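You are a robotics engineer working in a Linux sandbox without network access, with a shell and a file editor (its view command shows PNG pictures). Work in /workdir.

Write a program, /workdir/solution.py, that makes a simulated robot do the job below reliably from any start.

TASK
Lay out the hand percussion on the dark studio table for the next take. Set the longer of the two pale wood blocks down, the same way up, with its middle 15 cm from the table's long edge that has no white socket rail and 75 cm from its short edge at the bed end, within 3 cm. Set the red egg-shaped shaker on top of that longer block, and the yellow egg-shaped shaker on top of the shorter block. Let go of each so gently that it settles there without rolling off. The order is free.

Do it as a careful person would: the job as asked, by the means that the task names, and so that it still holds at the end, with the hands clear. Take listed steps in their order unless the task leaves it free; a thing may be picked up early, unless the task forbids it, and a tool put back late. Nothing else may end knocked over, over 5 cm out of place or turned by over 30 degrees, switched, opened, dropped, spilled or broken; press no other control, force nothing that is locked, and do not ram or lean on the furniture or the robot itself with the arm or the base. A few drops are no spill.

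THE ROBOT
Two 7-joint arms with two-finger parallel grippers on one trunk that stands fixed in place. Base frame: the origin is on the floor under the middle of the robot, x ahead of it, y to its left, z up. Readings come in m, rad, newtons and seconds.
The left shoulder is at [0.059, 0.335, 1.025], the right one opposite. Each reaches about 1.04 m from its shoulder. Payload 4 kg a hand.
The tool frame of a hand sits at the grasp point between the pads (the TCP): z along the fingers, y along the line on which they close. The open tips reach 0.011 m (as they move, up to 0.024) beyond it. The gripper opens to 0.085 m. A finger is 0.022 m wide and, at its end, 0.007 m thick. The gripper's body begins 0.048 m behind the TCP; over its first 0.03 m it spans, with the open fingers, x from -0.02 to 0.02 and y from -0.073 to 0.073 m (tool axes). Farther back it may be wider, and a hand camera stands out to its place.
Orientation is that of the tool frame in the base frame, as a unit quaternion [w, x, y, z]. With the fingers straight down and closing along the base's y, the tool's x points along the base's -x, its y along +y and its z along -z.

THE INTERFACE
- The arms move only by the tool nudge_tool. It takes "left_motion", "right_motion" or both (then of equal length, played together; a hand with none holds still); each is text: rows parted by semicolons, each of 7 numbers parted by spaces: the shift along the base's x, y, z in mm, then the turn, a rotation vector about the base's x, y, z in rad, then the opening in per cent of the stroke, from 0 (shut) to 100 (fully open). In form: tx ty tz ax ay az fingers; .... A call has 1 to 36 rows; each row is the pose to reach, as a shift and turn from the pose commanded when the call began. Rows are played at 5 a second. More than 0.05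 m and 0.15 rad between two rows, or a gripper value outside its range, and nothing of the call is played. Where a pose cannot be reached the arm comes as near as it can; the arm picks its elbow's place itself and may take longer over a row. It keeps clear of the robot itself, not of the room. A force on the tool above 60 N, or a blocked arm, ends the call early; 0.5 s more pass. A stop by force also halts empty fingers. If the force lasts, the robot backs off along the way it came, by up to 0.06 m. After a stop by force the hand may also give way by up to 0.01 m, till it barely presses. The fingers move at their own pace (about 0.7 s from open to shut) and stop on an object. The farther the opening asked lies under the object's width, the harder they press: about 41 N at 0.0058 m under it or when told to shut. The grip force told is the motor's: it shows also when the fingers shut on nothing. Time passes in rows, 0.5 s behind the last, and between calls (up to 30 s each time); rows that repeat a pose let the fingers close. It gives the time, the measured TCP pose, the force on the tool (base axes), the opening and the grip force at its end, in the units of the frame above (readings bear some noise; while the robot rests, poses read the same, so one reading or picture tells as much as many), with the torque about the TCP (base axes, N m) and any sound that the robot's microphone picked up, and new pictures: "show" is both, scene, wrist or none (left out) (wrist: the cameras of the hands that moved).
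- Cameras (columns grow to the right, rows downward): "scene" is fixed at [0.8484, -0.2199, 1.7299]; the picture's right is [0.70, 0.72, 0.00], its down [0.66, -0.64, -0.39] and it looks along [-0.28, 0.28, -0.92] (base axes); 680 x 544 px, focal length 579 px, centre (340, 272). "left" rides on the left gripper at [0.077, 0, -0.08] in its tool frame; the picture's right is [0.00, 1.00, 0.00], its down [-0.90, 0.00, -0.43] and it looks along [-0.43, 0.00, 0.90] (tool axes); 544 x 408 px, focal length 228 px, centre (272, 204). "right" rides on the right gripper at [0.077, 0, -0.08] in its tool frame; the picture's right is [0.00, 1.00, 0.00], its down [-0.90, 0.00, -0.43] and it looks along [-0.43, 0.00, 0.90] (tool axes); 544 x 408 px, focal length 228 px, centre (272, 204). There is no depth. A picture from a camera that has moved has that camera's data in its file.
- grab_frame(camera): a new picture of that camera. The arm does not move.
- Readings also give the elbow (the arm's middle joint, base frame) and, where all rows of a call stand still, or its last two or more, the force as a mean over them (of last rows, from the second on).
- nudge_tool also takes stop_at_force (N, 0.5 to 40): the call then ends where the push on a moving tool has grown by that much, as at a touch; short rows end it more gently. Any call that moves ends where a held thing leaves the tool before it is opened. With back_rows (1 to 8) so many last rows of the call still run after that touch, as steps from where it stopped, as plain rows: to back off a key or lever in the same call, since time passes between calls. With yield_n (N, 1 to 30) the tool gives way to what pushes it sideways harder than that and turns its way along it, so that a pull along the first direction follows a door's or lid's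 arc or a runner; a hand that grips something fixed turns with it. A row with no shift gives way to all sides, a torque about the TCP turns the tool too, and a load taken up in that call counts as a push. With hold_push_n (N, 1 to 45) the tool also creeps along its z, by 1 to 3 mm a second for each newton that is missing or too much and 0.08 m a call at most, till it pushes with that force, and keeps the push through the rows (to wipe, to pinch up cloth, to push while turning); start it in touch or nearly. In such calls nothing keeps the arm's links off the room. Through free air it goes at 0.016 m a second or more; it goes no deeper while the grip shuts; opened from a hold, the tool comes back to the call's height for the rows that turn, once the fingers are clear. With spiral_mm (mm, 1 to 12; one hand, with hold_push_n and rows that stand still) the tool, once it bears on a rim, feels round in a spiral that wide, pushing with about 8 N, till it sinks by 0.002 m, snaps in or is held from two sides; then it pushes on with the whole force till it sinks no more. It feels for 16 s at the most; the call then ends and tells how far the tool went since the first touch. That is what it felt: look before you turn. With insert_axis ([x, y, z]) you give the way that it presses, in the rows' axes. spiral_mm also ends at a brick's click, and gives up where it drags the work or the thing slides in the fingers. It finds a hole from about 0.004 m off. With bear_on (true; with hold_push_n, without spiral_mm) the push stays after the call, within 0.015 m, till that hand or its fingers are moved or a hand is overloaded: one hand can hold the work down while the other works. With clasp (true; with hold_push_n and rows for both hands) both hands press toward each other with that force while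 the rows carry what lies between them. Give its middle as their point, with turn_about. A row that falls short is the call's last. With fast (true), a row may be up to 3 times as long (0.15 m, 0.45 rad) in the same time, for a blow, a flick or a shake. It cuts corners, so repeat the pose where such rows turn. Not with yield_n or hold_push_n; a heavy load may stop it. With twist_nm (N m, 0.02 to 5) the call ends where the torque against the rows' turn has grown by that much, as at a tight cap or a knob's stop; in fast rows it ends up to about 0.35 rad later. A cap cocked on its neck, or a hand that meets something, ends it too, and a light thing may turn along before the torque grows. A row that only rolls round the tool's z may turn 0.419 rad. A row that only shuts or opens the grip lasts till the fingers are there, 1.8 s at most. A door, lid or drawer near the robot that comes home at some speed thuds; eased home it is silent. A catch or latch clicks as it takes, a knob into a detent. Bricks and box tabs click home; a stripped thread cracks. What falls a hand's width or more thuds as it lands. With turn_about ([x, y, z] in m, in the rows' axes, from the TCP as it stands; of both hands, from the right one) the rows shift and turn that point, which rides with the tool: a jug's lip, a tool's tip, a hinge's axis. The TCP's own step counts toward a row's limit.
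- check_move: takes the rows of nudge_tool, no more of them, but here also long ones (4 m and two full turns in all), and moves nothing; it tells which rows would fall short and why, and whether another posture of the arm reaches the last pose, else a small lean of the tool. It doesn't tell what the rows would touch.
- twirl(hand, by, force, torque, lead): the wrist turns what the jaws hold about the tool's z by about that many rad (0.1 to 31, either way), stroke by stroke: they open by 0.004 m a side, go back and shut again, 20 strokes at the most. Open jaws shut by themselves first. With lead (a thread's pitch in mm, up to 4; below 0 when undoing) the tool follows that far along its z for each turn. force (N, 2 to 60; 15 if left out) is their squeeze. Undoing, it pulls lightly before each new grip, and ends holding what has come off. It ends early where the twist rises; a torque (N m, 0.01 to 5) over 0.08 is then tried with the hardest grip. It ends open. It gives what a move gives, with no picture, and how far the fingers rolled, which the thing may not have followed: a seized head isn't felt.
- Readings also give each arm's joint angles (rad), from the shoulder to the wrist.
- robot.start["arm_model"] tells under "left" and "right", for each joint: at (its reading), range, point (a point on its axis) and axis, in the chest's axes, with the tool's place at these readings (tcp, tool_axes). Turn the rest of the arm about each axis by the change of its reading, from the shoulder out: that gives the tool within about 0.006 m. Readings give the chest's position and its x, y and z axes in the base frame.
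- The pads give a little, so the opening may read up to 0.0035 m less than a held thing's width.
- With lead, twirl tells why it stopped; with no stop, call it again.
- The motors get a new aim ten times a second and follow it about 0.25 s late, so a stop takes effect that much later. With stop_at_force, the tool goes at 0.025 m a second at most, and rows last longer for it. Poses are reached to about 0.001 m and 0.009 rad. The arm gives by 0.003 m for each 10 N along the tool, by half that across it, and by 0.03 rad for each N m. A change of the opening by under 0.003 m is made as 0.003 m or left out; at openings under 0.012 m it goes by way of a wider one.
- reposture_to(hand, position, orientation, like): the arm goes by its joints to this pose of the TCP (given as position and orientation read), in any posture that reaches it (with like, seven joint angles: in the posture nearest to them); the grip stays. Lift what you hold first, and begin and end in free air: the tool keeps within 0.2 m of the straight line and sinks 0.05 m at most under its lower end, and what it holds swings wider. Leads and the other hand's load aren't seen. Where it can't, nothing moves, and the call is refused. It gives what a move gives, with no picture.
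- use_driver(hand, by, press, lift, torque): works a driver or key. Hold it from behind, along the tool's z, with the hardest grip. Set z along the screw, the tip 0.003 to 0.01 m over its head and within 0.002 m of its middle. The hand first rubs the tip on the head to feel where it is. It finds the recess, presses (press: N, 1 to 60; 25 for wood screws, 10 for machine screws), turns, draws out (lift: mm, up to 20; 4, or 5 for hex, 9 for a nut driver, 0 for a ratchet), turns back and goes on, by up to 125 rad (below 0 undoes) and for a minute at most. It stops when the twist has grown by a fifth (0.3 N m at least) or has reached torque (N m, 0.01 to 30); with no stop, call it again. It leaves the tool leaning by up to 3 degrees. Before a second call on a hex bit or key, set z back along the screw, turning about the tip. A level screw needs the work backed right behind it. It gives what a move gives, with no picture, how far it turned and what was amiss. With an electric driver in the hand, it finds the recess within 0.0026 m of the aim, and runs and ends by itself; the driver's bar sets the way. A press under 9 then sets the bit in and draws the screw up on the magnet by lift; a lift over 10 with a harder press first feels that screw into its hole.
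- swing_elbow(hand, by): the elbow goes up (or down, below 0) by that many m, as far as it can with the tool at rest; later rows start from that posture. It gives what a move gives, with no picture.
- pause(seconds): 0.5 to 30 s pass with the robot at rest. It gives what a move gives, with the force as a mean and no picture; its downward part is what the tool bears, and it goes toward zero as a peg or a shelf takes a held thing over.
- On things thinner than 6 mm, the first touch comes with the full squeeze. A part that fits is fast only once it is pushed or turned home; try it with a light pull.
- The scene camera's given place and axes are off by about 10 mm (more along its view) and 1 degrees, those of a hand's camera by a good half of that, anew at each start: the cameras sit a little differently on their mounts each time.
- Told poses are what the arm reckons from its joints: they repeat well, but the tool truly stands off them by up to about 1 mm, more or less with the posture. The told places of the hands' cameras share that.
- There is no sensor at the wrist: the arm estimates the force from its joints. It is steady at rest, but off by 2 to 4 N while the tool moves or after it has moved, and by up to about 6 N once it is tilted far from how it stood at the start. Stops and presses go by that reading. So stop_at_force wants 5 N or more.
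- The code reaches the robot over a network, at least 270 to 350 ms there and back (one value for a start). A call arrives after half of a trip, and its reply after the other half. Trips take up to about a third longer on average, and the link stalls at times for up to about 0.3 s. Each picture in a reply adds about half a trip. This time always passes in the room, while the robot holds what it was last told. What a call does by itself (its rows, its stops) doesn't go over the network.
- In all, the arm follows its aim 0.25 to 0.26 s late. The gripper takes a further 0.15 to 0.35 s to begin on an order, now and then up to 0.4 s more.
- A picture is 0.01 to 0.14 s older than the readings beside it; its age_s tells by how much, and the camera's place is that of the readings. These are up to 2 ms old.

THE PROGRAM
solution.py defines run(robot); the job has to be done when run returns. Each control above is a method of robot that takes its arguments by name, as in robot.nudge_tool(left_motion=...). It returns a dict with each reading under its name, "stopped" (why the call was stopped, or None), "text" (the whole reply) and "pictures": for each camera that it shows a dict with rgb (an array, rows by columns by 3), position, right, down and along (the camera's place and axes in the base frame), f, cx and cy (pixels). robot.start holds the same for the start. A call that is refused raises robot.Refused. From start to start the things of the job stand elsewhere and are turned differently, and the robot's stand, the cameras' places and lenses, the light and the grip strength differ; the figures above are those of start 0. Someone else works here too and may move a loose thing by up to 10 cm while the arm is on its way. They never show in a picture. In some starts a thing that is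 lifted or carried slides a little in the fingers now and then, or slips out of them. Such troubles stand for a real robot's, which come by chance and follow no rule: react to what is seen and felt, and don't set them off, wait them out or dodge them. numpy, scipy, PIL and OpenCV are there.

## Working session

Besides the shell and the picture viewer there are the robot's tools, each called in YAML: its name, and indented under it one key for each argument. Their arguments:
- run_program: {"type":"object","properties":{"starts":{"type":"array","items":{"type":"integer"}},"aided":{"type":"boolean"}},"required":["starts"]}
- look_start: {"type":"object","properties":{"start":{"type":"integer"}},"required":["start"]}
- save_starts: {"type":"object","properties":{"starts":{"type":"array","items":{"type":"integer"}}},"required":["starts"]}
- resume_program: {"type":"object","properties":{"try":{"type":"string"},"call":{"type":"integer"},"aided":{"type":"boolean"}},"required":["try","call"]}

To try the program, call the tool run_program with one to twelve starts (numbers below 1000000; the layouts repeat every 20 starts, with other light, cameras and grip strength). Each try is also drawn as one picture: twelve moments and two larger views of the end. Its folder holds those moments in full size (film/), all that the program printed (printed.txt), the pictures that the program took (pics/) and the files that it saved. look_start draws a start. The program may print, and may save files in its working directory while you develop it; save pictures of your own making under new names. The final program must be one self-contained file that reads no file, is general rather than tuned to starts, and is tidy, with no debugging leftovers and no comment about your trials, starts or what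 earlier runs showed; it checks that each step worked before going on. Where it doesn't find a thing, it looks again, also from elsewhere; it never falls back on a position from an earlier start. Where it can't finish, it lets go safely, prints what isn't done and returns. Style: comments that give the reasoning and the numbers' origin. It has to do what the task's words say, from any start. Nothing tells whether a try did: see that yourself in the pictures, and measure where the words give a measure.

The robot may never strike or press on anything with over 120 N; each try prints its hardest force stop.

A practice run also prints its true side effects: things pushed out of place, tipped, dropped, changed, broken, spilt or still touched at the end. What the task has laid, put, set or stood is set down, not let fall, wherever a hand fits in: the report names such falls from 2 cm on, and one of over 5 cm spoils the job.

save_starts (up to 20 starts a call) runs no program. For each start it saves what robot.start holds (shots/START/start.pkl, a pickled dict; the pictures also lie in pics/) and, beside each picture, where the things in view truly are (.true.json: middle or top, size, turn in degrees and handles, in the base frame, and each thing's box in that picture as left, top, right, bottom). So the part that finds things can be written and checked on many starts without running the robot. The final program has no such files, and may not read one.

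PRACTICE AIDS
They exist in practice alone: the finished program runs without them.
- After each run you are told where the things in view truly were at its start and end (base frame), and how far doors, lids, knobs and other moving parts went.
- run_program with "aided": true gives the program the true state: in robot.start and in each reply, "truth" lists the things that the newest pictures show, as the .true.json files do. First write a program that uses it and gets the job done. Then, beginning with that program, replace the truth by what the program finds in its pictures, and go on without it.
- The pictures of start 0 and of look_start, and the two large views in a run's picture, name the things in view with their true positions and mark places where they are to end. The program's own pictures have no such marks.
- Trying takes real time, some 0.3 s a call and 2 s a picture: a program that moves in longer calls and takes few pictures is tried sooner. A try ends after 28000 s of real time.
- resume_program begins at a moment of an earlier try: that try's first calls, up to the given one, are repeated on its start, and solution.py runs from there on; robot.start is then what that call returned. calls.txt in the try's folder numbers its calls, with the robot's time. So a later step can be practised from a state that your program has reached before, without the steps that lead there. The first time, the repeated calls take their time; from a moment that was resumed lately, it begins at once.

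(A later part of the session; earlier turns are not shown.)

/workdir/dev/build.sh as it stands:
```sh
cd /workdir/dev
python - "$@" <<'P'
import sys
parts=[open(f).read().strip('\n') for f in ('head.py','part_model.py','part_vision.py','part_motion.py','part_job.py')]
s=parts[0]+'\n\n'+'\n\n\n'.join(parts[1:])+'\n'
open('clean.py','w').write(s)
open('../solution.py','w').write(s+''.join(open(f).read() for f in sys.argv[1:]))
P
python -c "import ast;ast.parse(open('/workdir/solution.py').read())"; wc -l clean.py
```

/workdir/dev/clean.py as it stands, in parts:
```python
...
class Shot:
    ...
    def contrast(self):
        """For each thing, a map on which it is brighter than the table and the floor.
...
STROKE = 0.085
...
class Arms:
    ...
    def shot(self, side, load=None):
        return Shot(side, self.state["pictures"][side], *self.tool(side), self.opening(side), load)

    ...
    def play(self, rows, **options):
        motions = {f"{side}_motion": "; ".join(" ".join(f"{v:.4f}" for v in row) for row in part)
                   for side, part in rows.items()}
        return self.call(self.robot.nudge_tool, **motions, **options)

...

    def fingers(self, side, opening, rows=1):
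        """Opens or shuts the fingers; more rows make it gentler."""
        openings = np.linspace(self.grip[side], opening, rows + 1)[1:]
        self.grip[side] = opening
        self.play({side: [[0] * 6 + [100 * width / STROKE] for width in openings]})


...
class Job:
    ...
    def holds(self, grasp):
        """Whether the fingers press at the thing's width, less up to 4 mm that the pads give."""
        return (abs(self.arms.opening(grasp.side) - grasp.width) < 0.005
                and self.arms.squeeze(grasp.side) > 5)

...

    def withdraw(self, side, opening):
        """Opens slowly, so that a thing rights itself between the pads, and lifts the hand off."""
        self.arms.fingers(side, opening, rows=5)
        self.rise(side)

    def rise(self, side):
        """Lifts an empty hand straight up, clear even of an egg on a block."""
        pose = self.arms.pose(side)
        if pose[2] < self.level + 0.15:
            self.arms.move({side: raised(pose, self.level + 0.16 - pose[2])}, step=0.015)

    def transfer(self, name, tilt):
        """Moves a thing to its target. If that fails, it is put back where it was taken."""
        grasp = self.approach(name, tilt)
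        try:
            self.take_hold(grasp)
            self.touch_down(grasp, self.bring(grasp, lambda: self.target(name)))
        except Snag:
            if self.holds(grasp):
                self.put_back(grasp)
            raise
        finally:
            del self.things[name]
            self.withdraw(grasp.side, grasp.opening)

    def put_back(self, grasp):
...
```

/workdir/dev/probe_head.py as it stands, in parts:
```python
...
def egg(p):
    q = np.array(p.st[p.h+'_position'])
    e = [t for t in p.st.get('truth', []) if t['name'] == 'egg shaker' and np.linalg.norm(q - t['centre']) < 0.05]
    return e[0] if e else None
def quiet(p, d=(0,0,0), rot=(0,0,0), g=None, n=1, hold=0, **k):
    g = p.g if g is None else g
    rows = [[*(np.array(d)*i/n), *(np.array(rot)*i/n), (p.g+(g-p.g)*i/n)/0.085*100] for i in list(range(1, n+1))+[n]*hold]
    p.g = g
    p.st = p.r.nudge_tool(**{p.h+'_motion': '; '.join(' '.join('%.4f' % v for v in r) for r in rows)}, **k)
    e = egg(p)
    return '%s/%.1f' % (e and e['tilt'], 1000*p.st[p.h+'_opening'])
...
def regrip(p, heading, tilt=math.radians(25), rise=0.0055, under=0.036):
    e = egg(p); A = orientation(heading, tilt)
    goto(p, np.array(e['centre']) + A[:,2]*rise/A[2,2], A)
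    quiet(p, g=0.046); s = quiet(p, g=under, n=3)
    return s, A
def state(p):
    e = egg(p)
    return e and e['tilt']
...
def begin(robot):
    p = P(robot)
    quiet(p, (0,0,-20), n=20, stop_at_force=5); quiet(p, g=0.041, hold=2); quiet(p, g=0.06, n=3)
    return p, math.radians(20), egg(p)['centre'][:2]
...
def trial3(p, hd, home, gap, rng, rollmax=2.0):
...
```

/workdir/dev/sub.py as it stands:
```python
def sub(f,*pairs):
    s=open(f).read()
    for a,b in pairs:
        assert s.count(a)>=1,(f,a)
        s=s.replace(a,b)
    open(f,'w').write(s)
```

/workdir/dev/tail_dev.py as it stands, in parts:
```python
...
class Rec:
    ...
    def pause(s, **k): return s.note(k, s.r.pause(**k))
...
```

```bash
cd /workdir/dev; cat part_vision.py; cat tail_dev.py; cat /workdir/solution.py | tail -40
```

```text
# ---------------------------------------------------------------- seeing

# A true match has a quality near 1. Three quarters of an egg's plain outline also fit a small
# box, so a find has to beat that. A block that is only followed up needs less, as one with a
# side missing comes to 0.4 at most.
SURE, LIKELY = 0.82, 0.65


class View:
    """A hand camera's picture, with the camera's told pose corrected by its mount's error.

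    The mount is a shift (m) and a rotation vector (rad) in the camera's own axes; None
    stands for a camera that has not been calibrated yet.
    """

    def __init__(self, shot, mount=None):
        self.shot = shot
        self.calibrated = mount is not None
        mount = mount if self.calibrated else np.zeros(6)
        picture = shot.picture
        told = np.column_stack([picture[k] for k in ("right", "down", "along")])
        self.origin = picture["position"] + told @ mount[:3]
        self.axes = told @ Rotation.from_rotvec(mount[3:]).as_matrix()
        self.f = picture["f"]
        self.middle = np.array([picture["cx"], picture["cy"]]) - 0.5    # counts pixel centres

    def project(self, points):
        v = (points - self.origin) @ self.axes
        return self.middle + self.f * v[..., :2] / np.maximum(v[..., 2:], 0.01)

    def scale(self, point):
        """Pixels to the metre at that point."""
        return self.f / max((point - self.origin) @ self.axes[:, 2], 0.05)

    @cached_property
    def clear(self):
        """1 where the picture shows the room, 0 on its rim and where the hand is in the way."""
        mask = np.zeros(self.shot.rgb.shape[:2], np.uint8)
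        mask[3:-3, 3:-3] = 1
        hand = np.zeros_like(mask)
        for part in self.shot.parts:
            pixels = self.project(self.shot.position + part @ self.shot.axes.T)
            cv2.fillConvexPoly(hand, cv2.convexHull(pixels.astype(np.int32)), 1)
        # An uncorrected mount, some 6 mm off, shifts fingers 0.08 m away by about 20 px.
        margin = 3 if self.calibrated else 20
        return mask * (1 - cv2.dilate(hand, np.ones((2 * margin + 1,) * 2, np.uint8)))

    def shows(self, pixels, name=None):
        """Whether these pixels are unhidden; a block may also lie behind an egg."""
        seen = sample(self.clear, pixels, cv2.INTER_NEAREST) > 0
        if name in BLOCKS:
            seen &= sample(self.shot.eggs, pixels, cv2.INTER_NEAREST) == 0
        return seen


class Shot:
    """A picture, the hand that took it, and the colour maps made from it."""

    def __init__(self, side, picture, position, axes, opening, load=None):
        self.side, self.picture, self.position, self.axes = side, picture, position, axes
        # What blocks the view, as points in the tool frame: fingers, palm and any load.
        self.parts = [(lo + hi) / 2 + BOX_MESH * (hi - lo) for lo, hi in hand_boxes(opening)[:5]]
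        self.parts += [] if load is None else [load]
        self.rgb = cv2.GaussianBlur(picture["rgb"].astype(np.float32), (0, 0), 0.7)

    @cached_property
    def contrast(self):
        """For each thing, a map on which it is brighter than the table and the floor.

        A block is both lighter and yellower than the table, whose glare is bluish.
        """
        r, g, b = cv2.split(self.rgb)
        return {"red egg": r - np.maximum(g, b), "yellow egg": np.minimum(r, g) - b,
                "blue egg": b - r, **dict.fromkeys(BLOCKS, 1.5 * g - b)}

    @cached_property
    def coloured(self):
        """For each thing, where the picture has its colour; hues in degrees.

        The bands leave room for a camera's colour cast. The eggs are far more saturated than
        wood, table or bed. A block is yellowish in shade, and in the light of no hue to speak of.
        """
        hue, sat, val = cv2.split(cv2.cvtColor(self.rgb / 255, cv2.COLOR_RGB2HSV))
        wood = (abs(hue - 55) < 35) & (sat < 0.7) & (val > 0.2) | (val > 0.55) & (sat < 0.25)
        maps = {"red egg": (abs(wrap(hue - 3, 360)) < 13) & (sat > 0.55),
                "yellow egg": (abs(hue - 54) < 17) & (sat > 0.42),
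                "blue egg": (abs(hue - 215) < 22) & (sat > 0.45),
                **dict.fromkeys(BLOCKS, wood)}
        return {name: m.astype(np.uint8) for name, m in maps.items()}

    @cached_property
    def eggs(self):
        """Where an egg may hide a block: strong egg colours, widened by the blur of a rim."""
        strong = self.rgb.min(2) < 0.3 * self.rgb.max(2)
        mask = np.max([self.coloured[name] for name in EGGS], 0) * strong
        mask = cv2.morphologyEx(mask, cv2.MORPH_OPEN, np.ones((7, 7), np.uint8))
        return cv2.dilate(mask, np.ones((7, 7), np.uint8))


def sample(image, pixels, how=cv2.INTER_LINEAR):
    """The image at these pixels, 0 outside it."""
    grid = np.clip(np.atleast_2d(pixels), -9, 9999).astype(np.float32)
    values = cv2.remap(image, grid.reshape(len(grid), -1, 2), None, how)
    return values.reshape(pixels.shape[:-1] + image.shape[2:])


def outline(thing, view):
    """The silhouette that the thing would show.

    Gives points in the thing's frame, their outward normals in the picture and, for a block,
    the side that each belongs to: 0 to 3 round the block, -1 on an upright edge.
    """
    mesh = thing.mesh
    pixels = view.project(thing.world(mesh))
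    hull = cv2.convexHull(pixels.astype(np.float32), returnPoints=False)[:, 0]
    inside = pixels[hull].mean(0)
    points, normals, labels = [], [], []
    for i, j in zip(hull, np.roll(hull, 1)):
        count = 2 if thing.is_egg else round(np.linalg.norm(mesh[j] - mesh[i]) / 0.005)
        normal = (pixels[j] - pixels[i])[::-1] * [1, -1]
        normal *= np.sign(normal @ (pixels[i] - inside)) / (np.linalg.norm(normal) + 1e-9)
        points += [mesh[i] + (mesh[j] - mesh[i]) * k / count for k in range(1, count)]
        normals += [normal] * (count - 1)
        labels += [{1: i % 4, 3: j % 4}.get((j - i) % 4, -1)] * (count - 1)
    return np.array(points), np.array(normals), np.array(labels)


@dataclass(eq=False)
class Sighting:
    """A thing's outline matched to the edges of one picture."""
    thing: Thing
    view: View
    points: np.ndarray      # the unhidden part of the outline, in the thing's frame
    normals: np.ndarray
    labels: np.ndarray
    found: np.ndarray       # pixel of the edge found for each point
    sharp: np.ndarray       # whether that is a real edge
    share: float            # how much of the outline is unhidden

    def misses(self, thing=None, view=None):
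        """Pixels by which the outline lies outside the edges found."""
        pixels = (view or self.view).project((thing or self.thing).world(self.points))
        return np.sum((pixels - self.found) * self.normals, 1)

    @cached_property
    def hits(self):
        """Outline points with an edge within the blur (px) and the model's error (m).

        A block's bevels blur its outline more than an egg's.
        """
        blur, error = (0.6, 0.0005) if self.thing.is_egg else (1.0, 0.0007)
        return self.sharp & (abs(self.misses()) < blur + error * self.view.scale(self.thing.centre))

    @cached_property
    def quality(self):
        """Share of the outline that is borne out, times the share of the face in its colour."""
        thing, view = self.thing, self.view
        if self.share < 0.4:
            return 0.0
        if thing.is_egg:
            face, edges = np.vstack([self.points * k for k in (0.4, 0.6, 0.8)]), self.hits.mean()
        else:
            face = box_points(*(thing.size * [(-0.45, -0.4, 0.5), (0.45, 0.4, 0.5)]))
            # Each side counts alike, so that a wrong length shows in its missing end.
            sides = [self.hits[self.labels == k].mean() for k in range(4) if self.shows_side(k)]
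            edges = (np.mean(sides) + min(sides)) / 2 if len(sides) >= 3 else 0.0
        pixels = view.project(thing.world(face))
        colour = sample(view.shot.coloured[thing.name], pixels, cv2.INTER_NEAREST)
        seen = view.shows(pixels, thing.name)
        # A highlight may bleach half of an egg's face.
        return edges * min(1.0, colour[seen].sum() / (seen.sum() + 1) * (1 + thing.is_egg))

    def on(self, level):
        """The thing slid along the line of sight till its foot is on that level.

        Blur and glare change a thing's apparent size, and so its range, but not its direction.
        """
        sight = self.thing.centre - self.view.origin
        return self.thing.resting(
            level, self.thing.centre + sight * (level - self.thing.foot) / sight[2])

    def shows_side(self, label):
        return np.sum(self.labels == label) >= 3

    @property
    def whole(self):
        """Whether enough of it shows to know it without having seen it before."""
        return self.share > 0.7 if self.thing.is_egg else all(map(self.shows_side, range(4)))


def match(thing, view, reach):
    """Looks across the outline, reach (m) to either side, for the steepest fall in contrast."""
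    points, normals, labels = outline(thing, view)
    pixels = view.project(thing.world(points))
    seen = view.shows(pixels, thing.name)
    reach = max(reach * view.scale(thing.centre), 2.0)
    steps = np.arange(-reach - 1, reach + 1.01, 0.25)
    lines = pixels[:, None] + steps[:, None] * normals[:, None]
    profile = sample(view.shot.contrast[thing.name], lines)
    fall = (profile[:, :-8] - profile[:, 8:]) * view.shows(lines[:, 4:-4], thing.name)
    best = np.argmax(fall * np.exp(-0.5 * (steps[4:-4] / reach) ** 2), 1)
    rows = np.arange(len(best))
    # 10 levels over 2 px is several times the grain; a fall at the line's end is no edge.
    sharp = (fall[rows, best] > 10) & (best > 0) & (best < fall.shape[1] - 1)
    found = lines[rows, best + 4]
    return Sighting(thing, view, points[seen], normals[seen], labels[seen], found[seen],
                    sharp[seen], seen.mean())


def fit(thing, view, reaches=(0.014, 0.007, 0.003, 0.002)):
    """Shifts and turns the thing onto the picture's edges, searching ever more narrowly."""
    free = np.array([True, True, True, not thing.is_round])
    units = np.array([0.001, 0.001, 0.001, 0.02])     # 0.02 rad moves an end by about 1 mm

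    def moved(x):
        step = np.zeros(4)
        step[free] = x * units[free]
        return replace(thing, centre=thing.centre + step[:3], yaw=thing.yaw + step[3])

    for reach in reaches:
        sighting = match(thing, view, reach)
        if sighting.sharp.sum() < 8:
            return sighting
        # The slight pull toward the start holds what a partly hidden outline leaves open.
        result = least_squares(
            lambda x: np.append(sighting.misses(moved(x))[sighting.sharp], 0.05 * x),
            np.zeros(free.sum()), loss="cauchy", f_scale=reach * view.scale(thing.centre) / 3,
            max_nfev=8)
        thing = moved(result.x)
    return match(thing, view, reaches[-1])


def candidates(name, view, level, allowed, count=4):
    """Likely poses of a thing on that level, from a top view of the picture's contrast map.

    The best are where the thing's footprint is bright against a 12 mm band around it.
    """
    cell, half = 0.004, 150     # 1.2 m across, about all that a hand camera sees of the table
    thing = Thing(name, np.zeros(3)).resting(level)
    axis = np.arange(-half, half + 1) * cell
    x, y = np.meshgrid(view.origin[0] + axis, view.origin[1] + axis)
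    height = thing.centre[2] if thing.is_egg else thing.top
    pixels = view.project(np.dstack([x, y, np.full_like(x, height)]))
    seen = view.shows(pixels, name).astype(np.float32)
    plan = sample(view.shot.contrast[name], pixels) * seen
    tint = sample(view.shot.coloured[name], pixels, cv2.INTER_NEAREST) * seen
    near = axis[abs(axis) <= thing.size[0] / 2 + 0.024]
    patch = np.dstack([*np.meshgrid(near, near), np.zeros((len(near),) * 2)])
    yaws = [0.0] if thing.is_egg else np.radians(np.arange(0, 180, 7.5))

    def mean_over(image, region):
        return cv2.filter2D(image, -1, (region / region.sum()).astype(np.float32))

    scores = []
    for yaw in yaws:
        gap = replace(thing, yaw=yaw).distance(patch)
        inside, band = gap < -0.002, (gap > 0.002) & (gap < 0.014)
        share = mean_over(seen, inside)
        step = (mean_over(plan, inside) / (share + 0.01)
                - mean_over(plan, band) / (mean_over(seen, band) + 0.01))
        scores.append(step * mean_over(tint, inside) * (share > 0.6))
    score, best_yaw = np.max(scores, 0) * allowed(np.dstack([x, y])), np.argmax(scores, 0)
    for _ in range(count):
        i = np.unravel_index(score.argmax(), score.shape)
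        if score[i] < 8:
            return
        yield replace(thing.resting(level, (x[i], y[i])), yaw=yaws[best_yaw[i]])
        score[np.hypot(x - x[i], y - y[i]) < 0.03] = 0


def search(name, view, level, slack, allowed):
    """The best whole sighting of a thing at an allowed place, or None.

    Its apparent size has to put its foot within slack of that level.
    """
    sightings = []
    for guess in candidates(name, view, level, allowed):
        poses = [fit(guess, view)]
        if guess.is_egg and view.calibrated and poses[0].quality < 0.9 < poses[0].share:
            # In full view, yet not quite the outline of a standing egg: it may have fallen over.
            poses += [fit(replace(poses[0].thing, lean=LYING, yaw=yaw), view)
                      for yaw in np.arange(6) * math.tau / 6]
        sightings += [s for s in poses
                      if s.quality > SURE and s.whole and abs(s.thing.foot - level) < slack]
    return max(sightings, key=lambda s: s.quality, default=None)


def adjust(sightings, things, level):
    """Both cameras' mount errors, the table's height and the things' places, fitted together.

    A mount error turns with the hand while the things stay put, so views with different
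    headings and tilts tell the two apart.
    """
    names = sorted({s.thing.name for s in sightings})

    def unpack(x):
        placed = {}
        for name, (dx, dy, turn) in zip(names, x[17:].reshape(-1, 3)):
            thing = things[name].resting(level + x[12], things[name].centre[:2] + [dx, dy])
            placed[name] = replace(thing, yaw=thing.yaw + turn)
        return dict(zip(SIDES, x[:12].reshape(2, 6))), level + x[12], placed

    def misses(x, sighting, mounts, placed):
        side, thing = sighting.view.shot.side, placed[sighting.thing.name]
        # A block looks the same from either end: take the end that this sighting took.
        thing = replace(thing, yaw=sighting.thing.yaw + wrap(
            thing.yaw - sighting.thing.yaw, math.pi) * (not thing.is_egg))
        halo = x[13 + 2 * SIDES.index(side) + thing.is_egg]
        return sighting.misses(thing, View(sighting.view.shot, mounts[side]))[sighting.hits] - halo

    # How far each unknown may be off: the mounts by the robot's description, the table's
    # height, each camera's blur round blocks and eggs (px), then each thing's place and yaw.
    spread = np.array(([0.005] * 3 + [0.01] * 3) * 2 + [0.04] + [0.5] * 4 + [0.1] * 3 * len(names))

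    def residuals(x):
        mounts, _, placed = unpack(x)
        # Neighbouring outline points share their errors, so the priors get twice their weight.
        return np.concatenate([misses(x, s, mounts, placed) for s in sightings] + [2 * x / spread])

    x = np.zeros(len(spread))
    for scale in (4.0, 1.0):    # px; the narrow second pass ignores a thing that was moved
        result = least_squares(residuals, x, loss="cauchy", f_scale=scale, x_scale=spread,
                               max_nfev=15)
        x = result.x
    return *unpack(x), float(np.median(abs(result.fun)))


@dataclass(frozen=True, eq=False)
class Edge:
    """A straight edge of the table: a point on it and its outward normal, seen from above."""
    point: np.ndarray
    normal: np.ndarray

    @property
    def along(self):
        return np.array([-self.normal[1], self.normal[0]])

    def inside(self, places):
        """How far these places lie in from the edge."""
        return (self.point - places[..., :2]) @ self.normal


def find_edge(views, level, start, bearing, turns, span, need):
    """The first long straight change of colour met on going out from a place on the table.

    Lines are tried at these turns from the bearing, over a span to either side of the way
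    out. The share `need` of a line's unhidden part has to show the change.
    """
    out, across = np.arange(0, 0.6, 0.002), np.arange(*span, 0.005)
    lines = []
    for angle in bearing + np.asarray(turns):
        way = Edge(start, np.array([math.cos(angle), math.sin(angle)]))
        places = start + out[:, None, None] * way.normal + across[:, None] * way.along
        points = np.dstack([places, np.full(places.shape[:2], level)])
        change, count = np.zeros((2, len(out) - 4, len(across)))
        for view in views:
            pixels = view.project(points)
            # Root of the brightness: a step in the shade then counts like one in the light.
            colour, seen = np.sqrt(sample(view.shot.rgb, pixels)), view.shows(pixels)
            seen = seen[4:] & seen[:-4]
            change += np.linalg.norm(colour[4:] - colour[:-4], axis=2) * seen
            count += seen
        change /= np.maximum(count, 1)
        length = (count > 0).sum(1)
        # A step of 1 is 20 grey levels on the table: more than its grain and mottling show.
        share = (change > 1).sum(1) / np.maximum(length, 0.8 * min(len(across), 100))
        for i in np.flatnonzero(share > need):
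            lines.append((out[i + 2], np.sqrt(change[i]).sum() / length[i], way.normal))
    if not lines:
        return None
    first = min(line[0] for line in lines)
    # Of the lines that cross that first change, the strongest runs right along it.
    distance, _, normal = max((line for line in lines if line[0] < first + 0.016),
                              key=lambda line: line[1])
    return Edge(start + distance * normal, normal)


def colours_beside(edge, views, level, offsets, span):
    """Hue, saturation and value seen on a strip at these offsets outward of an edge."""
    out, across = np.meshgrid(np.arange(*offsets, 0.01), np.arange(*span, 0.01))
    places = edge.point + out[..., None] * edge.normal + across[..., None] * edge.along
    points = np.dstack([places, np.full_like(out, level)])
    colours = [sample(cv2.cvtColor(view.shot.rgb / 255, cv2.COLOR_RGB2HSV), view.project(points),
                      cv2.INTER_NEAREST)[view.shows(view.project(points))] for view in views]
    return np.vstack(colours).T




# ======== development recorder
import pickle, time, traceback
class Rec:
    def __init__(s, robot):
        s.r = robot; s.start = robot.start; s.Refused = robot.Refused; s.log = [('start', {}, dict(robot.start))]
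    def nudge_tool(s, **k): return s.note(k, s.r.nudge_tool(**k))
    def reposture_to(s, **k): return s.note(k, s.r.reposture_to(**k))
    def pause(s, **k): return s.note(k, s.r.pause(**k))
    def note(s, k, rep):
        st = [f.name for f in traceback.extract_stack() if f.name not in ('nudge_tool', 'note', 'call', 'reposture_to', '_run_code', '_run_module_as_main', 'play', 'attempt', 'run', '_run', 'work', '<module>', '<genexpr>', 'look', 'move')]
        s.log.append(('/'.join(st[-4:]), k, dict(rep)))
        if rep['stopped'] and 'touch_down' not in st: print('   STOP', rep['t'], st[-3:], rep['stopped'])
        return rep
_run = run
def run(robot):
    rec = Rec(robot); t0 = time.process_time()
    try: _run(rec)
    finally:
        print('t', rec.log[-1][2]['t'], 'calls', len(rec.log), 'cpu %.0f' % (time.process_time() - t0))
        out = []
        for tag, k, r in rec.log:
            r = dict(r); r['pictures'] = {c: {**{a: b for a, b in p.items() if a != 'rgb'}, 'png': cv2.imencode('.png', p['rgb'])[1]} for c, p in (r.get('pictures') or {}).items()}
            out.append((tag, k, r))
        pickle.dump(out, open('log.pkl', 'wb'))
    while seq[-1] is not None and seq[-2:] != [0,0] and len(seq) < 12:
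        p.st = p.r.pause(seconds=0.5); seq.append(state(p))
    print(th, direction, s, 'z', z, q1[2], 'dF', np.round(f1-f2,1), 'dq', np.round(1000*(q2-q1),1), seq)
    if seq[-1] == 0: quiet(p, g=0.06, n=3)
    return egg(p) and egg(p)['tilt'] <= 6
def begin(robot):
    p = P(robot)
    quiet(p, (0,0,-20), n=20, stop_at_force=5); quiet(p, g=0.041, hold=2); quiet(p, g=0.06, n=3)
    return p, math.radians(20), egg(p)['centre'][:2]
def stair(p):
    out = []
    w = p.st[p.h+'_opening']
    for x in np.arange(-0.0015, 0.002, 0.0004):
        quiet(p, g=w - 0.0052) if abs(p.g - (w - 0.0052)) > 0.003 else quiet(p, g=p.g-0.0032)
        s = quiet(p, g=w + x)
        out.append('%.1f:%s/F%.1f' % (1000*x, s, p.st[p.h+'_grasp_force']))
        if not egg(p) or p.st[p.h+'_grasp_force'] < 0.5: break
    print('   ', *out)
    return out[-1]
def trial3(p, hd, home, gap, rng, rollmax=2.0):
    s, A = regrip(p, hd, under=0.036)
    quiet(p, g=0.030)
    rot = Rotation.from_euler('Z', hd).apply(np.radians([rng.choice([-1,1])*rollmax, rng.uniform(-0.7, 0.7), 0]))
    d = 1000*(np.array(home) - egg(p)['centre'][:2])
    quiet(p, (*d,10), rot, n=3, hold=2)
    s = quiet(p, (0,0,-22), n=22, stop_at_force=5)
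    s2 = quiet(p, g=p.st[p.h+'_opening'] + gap)
    f = p.st[p.h+'_grasp_force']
    seq = [state(p)]
    while seq[-1] is not None and seq[-2:] != [0,0] and len(seq) < 8:
        p.st = p.r.pause(seconds=0.5); seq.append(state(p))
    last = quiet(p, g=0.068, n=5) if seq[-1] == 0 else ''
    print('%s>%s F%.0f' % (s, s2.split('/')[1], f), ''.join(map(str, seq)), last.split('/')[0], end=' | ')
    return egg(p) and egg(p)['tilt'] <= 8
def run(robot):
    p, hd, home = begin(robot)
    none = lambda p: None
    for th in (2, 3, 4, 6, 8):
        for direction in (180, 0, 90, 270, 135):
            if not trial2(p, hd, th, direction, home, none, 0.029): return
```

```bash
cd /workdir/dev; cat probe_head.py - > ../solution.py <<'E'

def run(robot):
    p, hd, home = begin(robot)
    rng = np.random.default_rng(1)
    for i in range(30):
        if not trial3(p, hd + rng.uniform(-0.5, 0.5), home, 0.001, rng): return
E
echo ok
```

```text
ok
```

resume_program:
  try: "020_start405"
  call: 20
  aided: true

```text
start 405: the program ran to its end; ended at 592 s after 273 calls; force stops 0; side effects: none; picture: runs/047_start405/film.png
truly, at the start (base frame, m): wood block middle [0.761, -0.389, 0.746], turned 20.0 degrees; studio table front top [0.78, 0.01, 0.725], turned 0.0 degrees; egg shaker middle [0.898, -0.141, 0.752], turned -70.0 degrees; egg shaker middle [0.671, 0.222, 0.752], turned 47.0 degrees; wood block middle [0.836, 0.224, 0.746], turned 70.0 degrees; egg shaker middle [0.72, 0.13, 0.752], turned 0.0 degrees
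truly, at the end (base frame, m): wood block middle [0.761, -0.389, 0.746], turned 20.0 degrees; studio table front top [0.78, 0.01, 0.725], turned 0.0 degrees; egg shaker middle [0.898, -0.141, 0.752], turned -70.0 degrees; egg shaker middle [0.837, 0.224, 0.795], turned 59.0 degrees; wood block middle [0.836, 0.224, 0.746], turned 70.0 degrees; egg shaker middle [0.72, 0.13, 0.752], turned 0.0 degrees; red patch cable plug middle [0.979, 0.236, 0.729], turned -91.0 degrees; red patch cable plug middle [0.979, 0.184, 0.729], turned 90.0 degrees; yellow patch cable plug middle [0.979, 0.127, 0.729], turned 91.0 degrees; pencil middle [1.024, 0.298, 0.728], turned 2.0 degrees; cassette middle [0.965, 0.39, 0.731], turned -86.0 degrees; yellow patch cable plug middle [0.979, 0.043, 0.729], turned -106.0 degrees; red patch cable middle [1.079, 0.219, 0.727]; yellow patch cable middle [1.063, 0.096, 0.727]; blue patch cable plug middle [0.979, -0.01, 0.729], turned -91.0 degrees; blue patch cable plug middle [0.979, -0.07, 0.729], turned -97.0 degrees
start 60.5 [0.8337, 0.2237, 0.8096] [0.6, 0.5, -0.2] 0.0393 20.6  [([0.837, 0.225, 0.803], 1, 45.0)]
2/38.7>40.0 F0 00 0 | 2/41.6>42.4 F0 00 0 | 2/39.5>40.3 F0 00 0 | 2/39.5>40.3 F0 00 0 | 2/41.1>42.1 F0 00 0 | 2/41.1>42.1 F0 00 0 | 2/39.5>40.3 F0 00 0 | 2/41.6>43.2 F0 00 0 | 2/41.1>42.1 F0 00 0 | 2/41.6>43.2 F0 00 0 | 2/40.8>41.6 F0 00 0 | 2/41.6>42.4 F0 00 0 | 2/38.5>40.0 F0 00 0 | 2/41.1>42.1 F0 00 0 | 2/41.6>42.4 F0 00 0 | 2/39.3>40.0 F0 00 0 | 2/40.3>41.1 F0 00 0 | 2/41.1>42.1 F0 00 0 | 2/38.5>40.0 F0 00 0 | 2/41.6>42.4 F0 00 0 | 2/40.8>42.4 F0 00 0 | 2/40.8>41.6 F0 00 0 | 2/40.8>41.6 F0 00 0 | 2/40.8>41.6 F0 00 0 | 3/41.6>42.4 F0 00 0 | 2/38.5>40.0 F0 00 0 | 2/41.6>42.4 F0 00 0 | 2/39.5>40.3 F0 00 0 | 2/40.8>42.4 F0 00 0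 | 2/41.6>42.4 F0 00 0 |
```

```bash
cd /workdir/dev; cat probe_head.py - > ../solution.py <<'E'

import cv2
def cmap(r):
    rgb = cv2.GaussianBlur(r['pictures']['left']['rgb'].astype(np.float32), (0, 0), 0.7)
    return np.minimum(rgb[...,0], rgb[...,1]) - rgb[...,2]
def run(robot):
    p, hd, home = begin(robot)
    for th, direction in ((0, 90), (4, 90), (6, 270), (8, 90), (7, 270), (5, 90)):
        s, A = regrip(p, hd)
        ax = Rotation.from_euler('Z', hd + math.radians(direction)).apply((0,1,0))
        d = 1000*(np.array(home) - egg(p)['centre'][:2])
        quiet(p, (*d,10), ax*math.radians(th), n=3)
        s = quiet(p, (0,0,-22), n=22, stop_at_force=5)
        quiet(p, g=p.st[p.h+'_opening'] + 0.001, show='wrist')
        last = cmap(p.st); out = []; t0 = p.st['t']
        for i in range(7):
            p.st = robot.grab_frame(camera='left')
            c = cmap(p.st); dd = abs(c - last); last = c
            out.append('%.1f:%s[%d %d %d]' % (p.st['t'] - t0, state(p), (dd > 12).sum(), (dd > 20).sum(), (dd > 30).sum()))
        print(th, s, *out)
        if th == 0: print(sorted(p.st))
        p.st = robot.pause(seconds=2)
        quiet(p, g=0.068, n=5)
        if not egg(p) or egg(p)['tilt'] > 8: return
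E
echo ok
```

```text
ok
```

resume_program:
  try: "020_start405"
  call: 20
  aided: true

```text
start 405: the program crashed; ended at 79 s after 10 calls; force stops 0; side effects: none; picture: runs/048_start405/film.png
truly, at the start (base frame, m): wood block middle [0.761, -0.389, 0.746], turned 20.0 degrees; studio table front top [0.78, 0.01, 0.725], turned 0.0 degrees; egg shaker middle [0.898, -0.141, 0.752], turned -70.0 degrees; egg shaker middle [0.671, 0.222, 0.752], turned 47.0 degrees; wood block middle [0.836, 0.224, 0.746], turned 70.0 degrees; egg shaker middle [0.72, 0.13, 0.752], turned 0.0 degrees
truly, at the end (base frame, m): wood block middle [0.761, -0.389, 0.746], turned 20.0 degrees; studio table front top [0.78, 0.01, 0.725], turned 0.0 degrees; egg shaker middle [0.898, -0.141, 0.752], turned -70.0 degrees; egg shaker middle [0.837, 0.224, 0.795], turned 45.0 degrees; wood block middle [0.836, 0.224, 0.746], turned 70.0 degrees; egg shaker middle [0.72, 0.13, 0.752], turned 0.0 degrees; red patch cable plug middle [0.979, 0.236, 0.729], turned -91.0 degrees; red patch cable plug middle [0.979, 0.184, 0.729], turned 90.0 degrees; yellow patch cable plug middle [0.979, 0.127, 0.729], turned 91.0 degrees; pencil middle [1.024, 0.298, 0.728], turned 2.0 degrees; cassette middle [0.965, 0.39, 0.731], turned -86.0 degrees; yellow patch cable plug middle [0.979, 0.043, 0.729], turned -106.0 degrees; red patch cable middle [1.079, 0.219, 0.727]; yellow patch cable middle [1.063, 0.096, 0.727]; blue patch cable plug middle [0.979, -0.01, 0.729], turned -91.0 degrees; blue patch cable plug middle [0.979, -0.07, 0.729], turned -97.0 degrees
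start 60.5 [0.8337, 0.2237, 0.8096] [0.6, 0.5, -0.2] 0.0393 20.6  [([0.837, 0.225, 0.803], 1, 45.0)]
Traceback (most recent call last):
  File "solution.py", line 123, in run
    out.append('%.1f:%s[%d %d %d]' % (p.st['t'] - t0, state(p), (dd > 12).sum(), (dd > 20).sum(), (dd > 30).sum()))
                                      ~~~~^^^^^
KeyError: 't'
```

```bash
cd /workdir/dev; cat probe_head.py - > ../solution.py <<'E'

import cv2
def cmap(r):
    rgb = cv2.GaussianBlur(r['pictures']['left']['rgb'].astype(np.float32), (0, 0), 0.7)
    return np.minimum(rgb[...,0], rgb[...,1]) - rgb[...,2]
def run(robot):
    p, hd, home = begin(robot)
    for th, direction in ((0, 90), (4, 90), (6, 270), (8, 90), (7, 270), (5, 90)):
        s, A = regrip(p, hd)
        ax = Rotation.from_euler('Z', hd + math.radians(direction)).apply((0,1,0))
        d = 1000*(np.array(home) - egg(p)['centre'][:2])
        quiet(p, (*d,10), ax*math.radians(th), n=3)
        s = quiet(p, (0,0,-22), n=22, stop_at_force=5)
        quiet(p, g=p.st[p.h+'_opening'] + 0.001, show='wrist')
        last = cmap(p.st); out = []; t0 = p.st['t']
        for i in range(5):
            quiet(p, show='wrist')
            c = cmap(p.st); dd = abs(c - last); last = c
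            out.append('%.1f:%s[%d %d %d]' % (p.st['t'] - t0, state(p), (dd > 12).sum(), (dd > 20).sum(), (dd > 30).sum()))
        print(th, s, *out)
        quiet(p, g=0.068, n=5)
        if not egg(p) or egg(p)['tilt'] > 8: return
E
echo ok
```

```text
ok
```

resume_program:
  try: "020_start405"
  call: 20
  aided: true

```text
start 405: the program ran to its end; ended at 108 s after 27 calls; force stops 0; side effects: none; picture: runs/049_start405/film.png
truly, at the start (base frame, m): wood block middle [0.761, -0.389, 0.746], turned 20.0 degrees; studio table front top [0.78, 0.01, 0.725], turned 0.0 degrees; egg shaker middle [0.898, -0.141, 0.752], turned -70.0 degrees; egg shaker middle [0.671, 0.222, 0.752], turned 47.0 degrees; wood block middle [0.836, 0.224, 0.746], turned 70.0 degrees; egg shaker middle [0.72, 0.13, 0.752], turned 0.0 degrees
truly, at the end (base frame, m): wood block middle [0.761, -0.389, 0.746], turned 20.0 degrees; studio table front top [0.78, 0.01, 0.725], turned 0.0 degrees; egg shaker middle [0.898, -0.141, 0.752], turned -70.0 degrees; egg shaker middle [1.016, 0.301, 0.746], turned -157.0 degrees; wood block middle [0.836, 0.224, 0.746], turned 70.0 degrees; egg shaker middle [0.72, 0.13, 0.752], turned 0.0 degrees; red patch cable plug middle [0.979, 0.236, 0.729], turned -90.0 degrees; red patch cable plug middle [0.979, 0.184, 0.729], turned 90.0 degrees; yellow patch cable plug middle [0.979, 0.127, 0.729], turned 91.0 degrees; pencil middle [1.027, 0.319, 0.728], turned -3.0 degrees; cassette middle [0.965, 0.39, 0.731], turned -86.0 degrees; yellow patch cable plug middle [0.979, 0.043, 0.729], turned -106.0 degrees; red patch cable middle [1.079, 0.219, 0.727]; yellow patch cable middle [1.063, 0.096,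 0.727]; blue patch cable plug middle [0.979, -0.01, 0.729], turned -91.0 degrees; blue patch cable plug middle [0.979, -0.07, 0.729], turned -97.0 degrees
start 60.5 [0.8337, 0.2237, 0.8096] [0.6, 0.5, -0.2] 0.0393 20.6  [([0.837, 0.225, 0.803], 1, 45.0)]
0 0/39.3 1.2:0[38 2 0] 2.4:0[6 0 0] 3.5:0[2426 0 0] 4.7:0[19 0 0] 6.0:0[285 1 0]
4 4/38.7 1.1:37[70 3 2] 2.3:37[9 1 0] 3.5:37[324 0 0] 4.6:37[33 1 1] 5.8:37[16 2 1]
```

```bash
cd /workdir/dev; cat > probe_along.py <<'E'

def along(robot, th, direction, hd_deg=70):
    p, hd, home = begin(robot)
    hd = math.radians(hd_deg)
    s, A = regrip(p, hd)
    ax = Rotation.from_euler('Z', hd + math.radians(direction)).apply((0,1,0))
    d = 1000*(np.array([0.836, 0.224]) - egg(p)['centre'][:2])
    quiet(p, (*d,10), ax*math.radians(th), n=3)
    out = [th, direction, quiet(p, (0,0,-22), n=22, stop_at_force=5)]
    def any_egg():
        e = min((t for t in p.st['truth'] if t['name'] == 'egg shaker'), key=lambda t: math.dist(t['centre'][:2], (0.836, 0.224)))
        return e['tilt'], [round(1000*v) for v in np.array(e['centre']) - (0.836, 0.224, 0.768)]
    quiet(p, g=p.st[p.h+'_opening'] + 0.001, show='wrist'); out.append(any_egg())
    quiet(p, hold=10); out.append(any_egg())
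    for _ in range(2):
        quiet(p, g=p.g + 0.0031, hold=5); out.append(any_egg())
    quiet(p, g=0.068, n=5); out.append(any_egg())
    quiet(p, (0,0,80), n=8, hold=10, show='wrist'); out.append(any_egg())
    print(*out)
E
cat probe_head.py probe_along.py - > ../solution.py <<'E'
def run(robot): along(robot, 3, 0)
E
echo ok
```

```text
ok
```

resume_program:
  try: "020_start405"
  call: 20
  aided: true

```text
start 405: the program ran to its end; ended at 93 s after 14 calls; force stops 0; side effects: none; picture: runs/050_start405/film.png
truly, at the start (base frame, m): wood block middle [0.761, -0.389, 0.746], turned 20.0 degrees; studio table front top [0.78, 0.01, 0.725], turned 0.0 degrees; egg shaker middle [0.898, -0.141, 0.752], turned -70.0 degrees; egg shaker middle [0.671, 0.222, 0.752], turned 47.0 degrees; wood block middle [0.836, 0.224, 0.746], turned 70.0 degrees; egg shaker middle [0.72, 0.13, 0.752], turned 0.0 degrees
truly, at the end (base frame, m): wood block middle [0.761, -0.389, 0.746], turned 20.0 degrees; studio table front top [0.78, 0.01, 0.725], turned 0.0 degrees; egg shaker middle [0.898, -0.141, 0.752], turned -70.0 degrees; wood block middle [0.836, 0.224, 0.746], turned 70.0 degrees; egg shaker middle [0.72, 0.13, 0.752], turned 0.0 degrees; red patch cable plug middle [0.979, 0.236, 0.729], turned -91.0 degrees; red patch cable plug middle [0.979, 0.184, 0.729], turned 90.0 degrees; yellow patch cable plug middle [0.979, 0.127, 0.729], turned 91.0 degrees; pencil middle [1.024, 0.298, 0.728], turned 2.0 degrees; cassette middle [0.965, 0.39, 0.731], turned -86.0 degrees; yellow patch cable plug middle [0.979, 0.043, 0.729], turned -106.0 degrees; red patch cable middle [1.079, 0.219, 0.727]; yellow patch cable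 middle [1.063, 0.096, 0.727]; blue patch cable plug middle [0.979, -0.01, 0.729], turned -91.0 degrees; cassette middle [1.05, 0.395, 0.731], turned -95.0 degrees; blue patch cable plug middle [0.979, -0.07, 0.729], turned -97.0 degrees
start 60.5 [0.8338, 0.2237, 0.8096] [0.5, 0.4, -0.2] 0.0387 18.9  [([0.836, 0.225, 0.803], 6, 43.0)]
3 0 3/40.3 (111, [4, 132, -22]) (0, [-116, -94, -16]) (0, [-116, -94, -16]) (0, [-116, -94, -16]) (0, [-116, -94, -16]) (0, [-116, -94, -16])
```

```bash
cd /workdir/dev; python - <<'E'
from sub import sub
sub('part_motion.py',
('''    def fingers(self, side, opening, rows=1):
        """Opens or shuts the fingers; more rows make it gentler."""
        openings = np.linspace(self.grip[side], opening, rows + 1)[1:]
        self.grip[side] = opening
        self.play({side: [[0] * 6 + [100 * width / STROKE] for width in openings]})
''','''    def fingers(self, side, opening, rows=1, **options):
        """Opens or shuts the fingers; more rows make it gentler."""
        openings = np.linspace(self.grip[side], opening, rows + 1)[1:]
        self.grip[side] = opening
        self.play({side: [[0] * 6 + [100 * width / STROKE] for width in openings]}, **options)
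'''))
sub('part_job.py',
('''    def withdraw(self, side, opening):
        """Opens slowly, so that a thing rights itself between the pads, and lifts the hand off."""
        self.arms.fingers(side, opening, rows=5)
        self.rise(side)
''','''    def ease(self, grasp):
        """Gives a held egg a millimetre of play, and watches till it has come to rest.

        The pads may have drawn it a few degrees askew. Set free at once, it would rock over on
        its small foot and roll away; with the pads this close, it rights itself between them.
        """
        opening = self.arms.opening(grasp.side) + 0.001
        maps = []
        for _ in range(12):     # about a second each; rocking dies down in two or three
            self.arms.fingers(grasp.side, opening, show="wrist")
            maps.append(self.arms.shot(grasp.side).contrast[grasp.thing.name])
            # Grain stays under 30 levels, while rocking changes a rim of over 100 px by more.
            # Two pictures may catch the same phase of a swing, so three have to agree.
            if len(maps) >= 3 and np.sum(np.ptp(maps[-3:], axis=0) > 30) < 30:
                return

    def let_go(self, grasp):
        """Opens the fingers slowly and lifts the hand off."""
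        if grasp.thing.is_egg and self.holds(grasp):
            self.ease(grasp)
        self.arms.fingers(grasp.side, grasp.opening, rows=5)
        self.rise(grasp.side)
'''),
('''            self.withdraw(grasp.side, grasp.opening)
''','''            self.let_go(grasp)
'''))
E
grep -n withdraw part_*.py; bash build.sh tail_dev.py; awk 'length>100' clean.py; ls ../runs | tail -3; du -sh ../runs; df -h /workdir | tail -1
```

```text
part_job_v1.py:334:    def withdraw(self, side, opening):
part_job_v1.py:363:            self.withdraw(side, grasp.opening)
1320 clean.py
048_start405
049_start405
050_start405
2.7G	../runs
/dev/vda        252G  4.5G   77G   6% /
```

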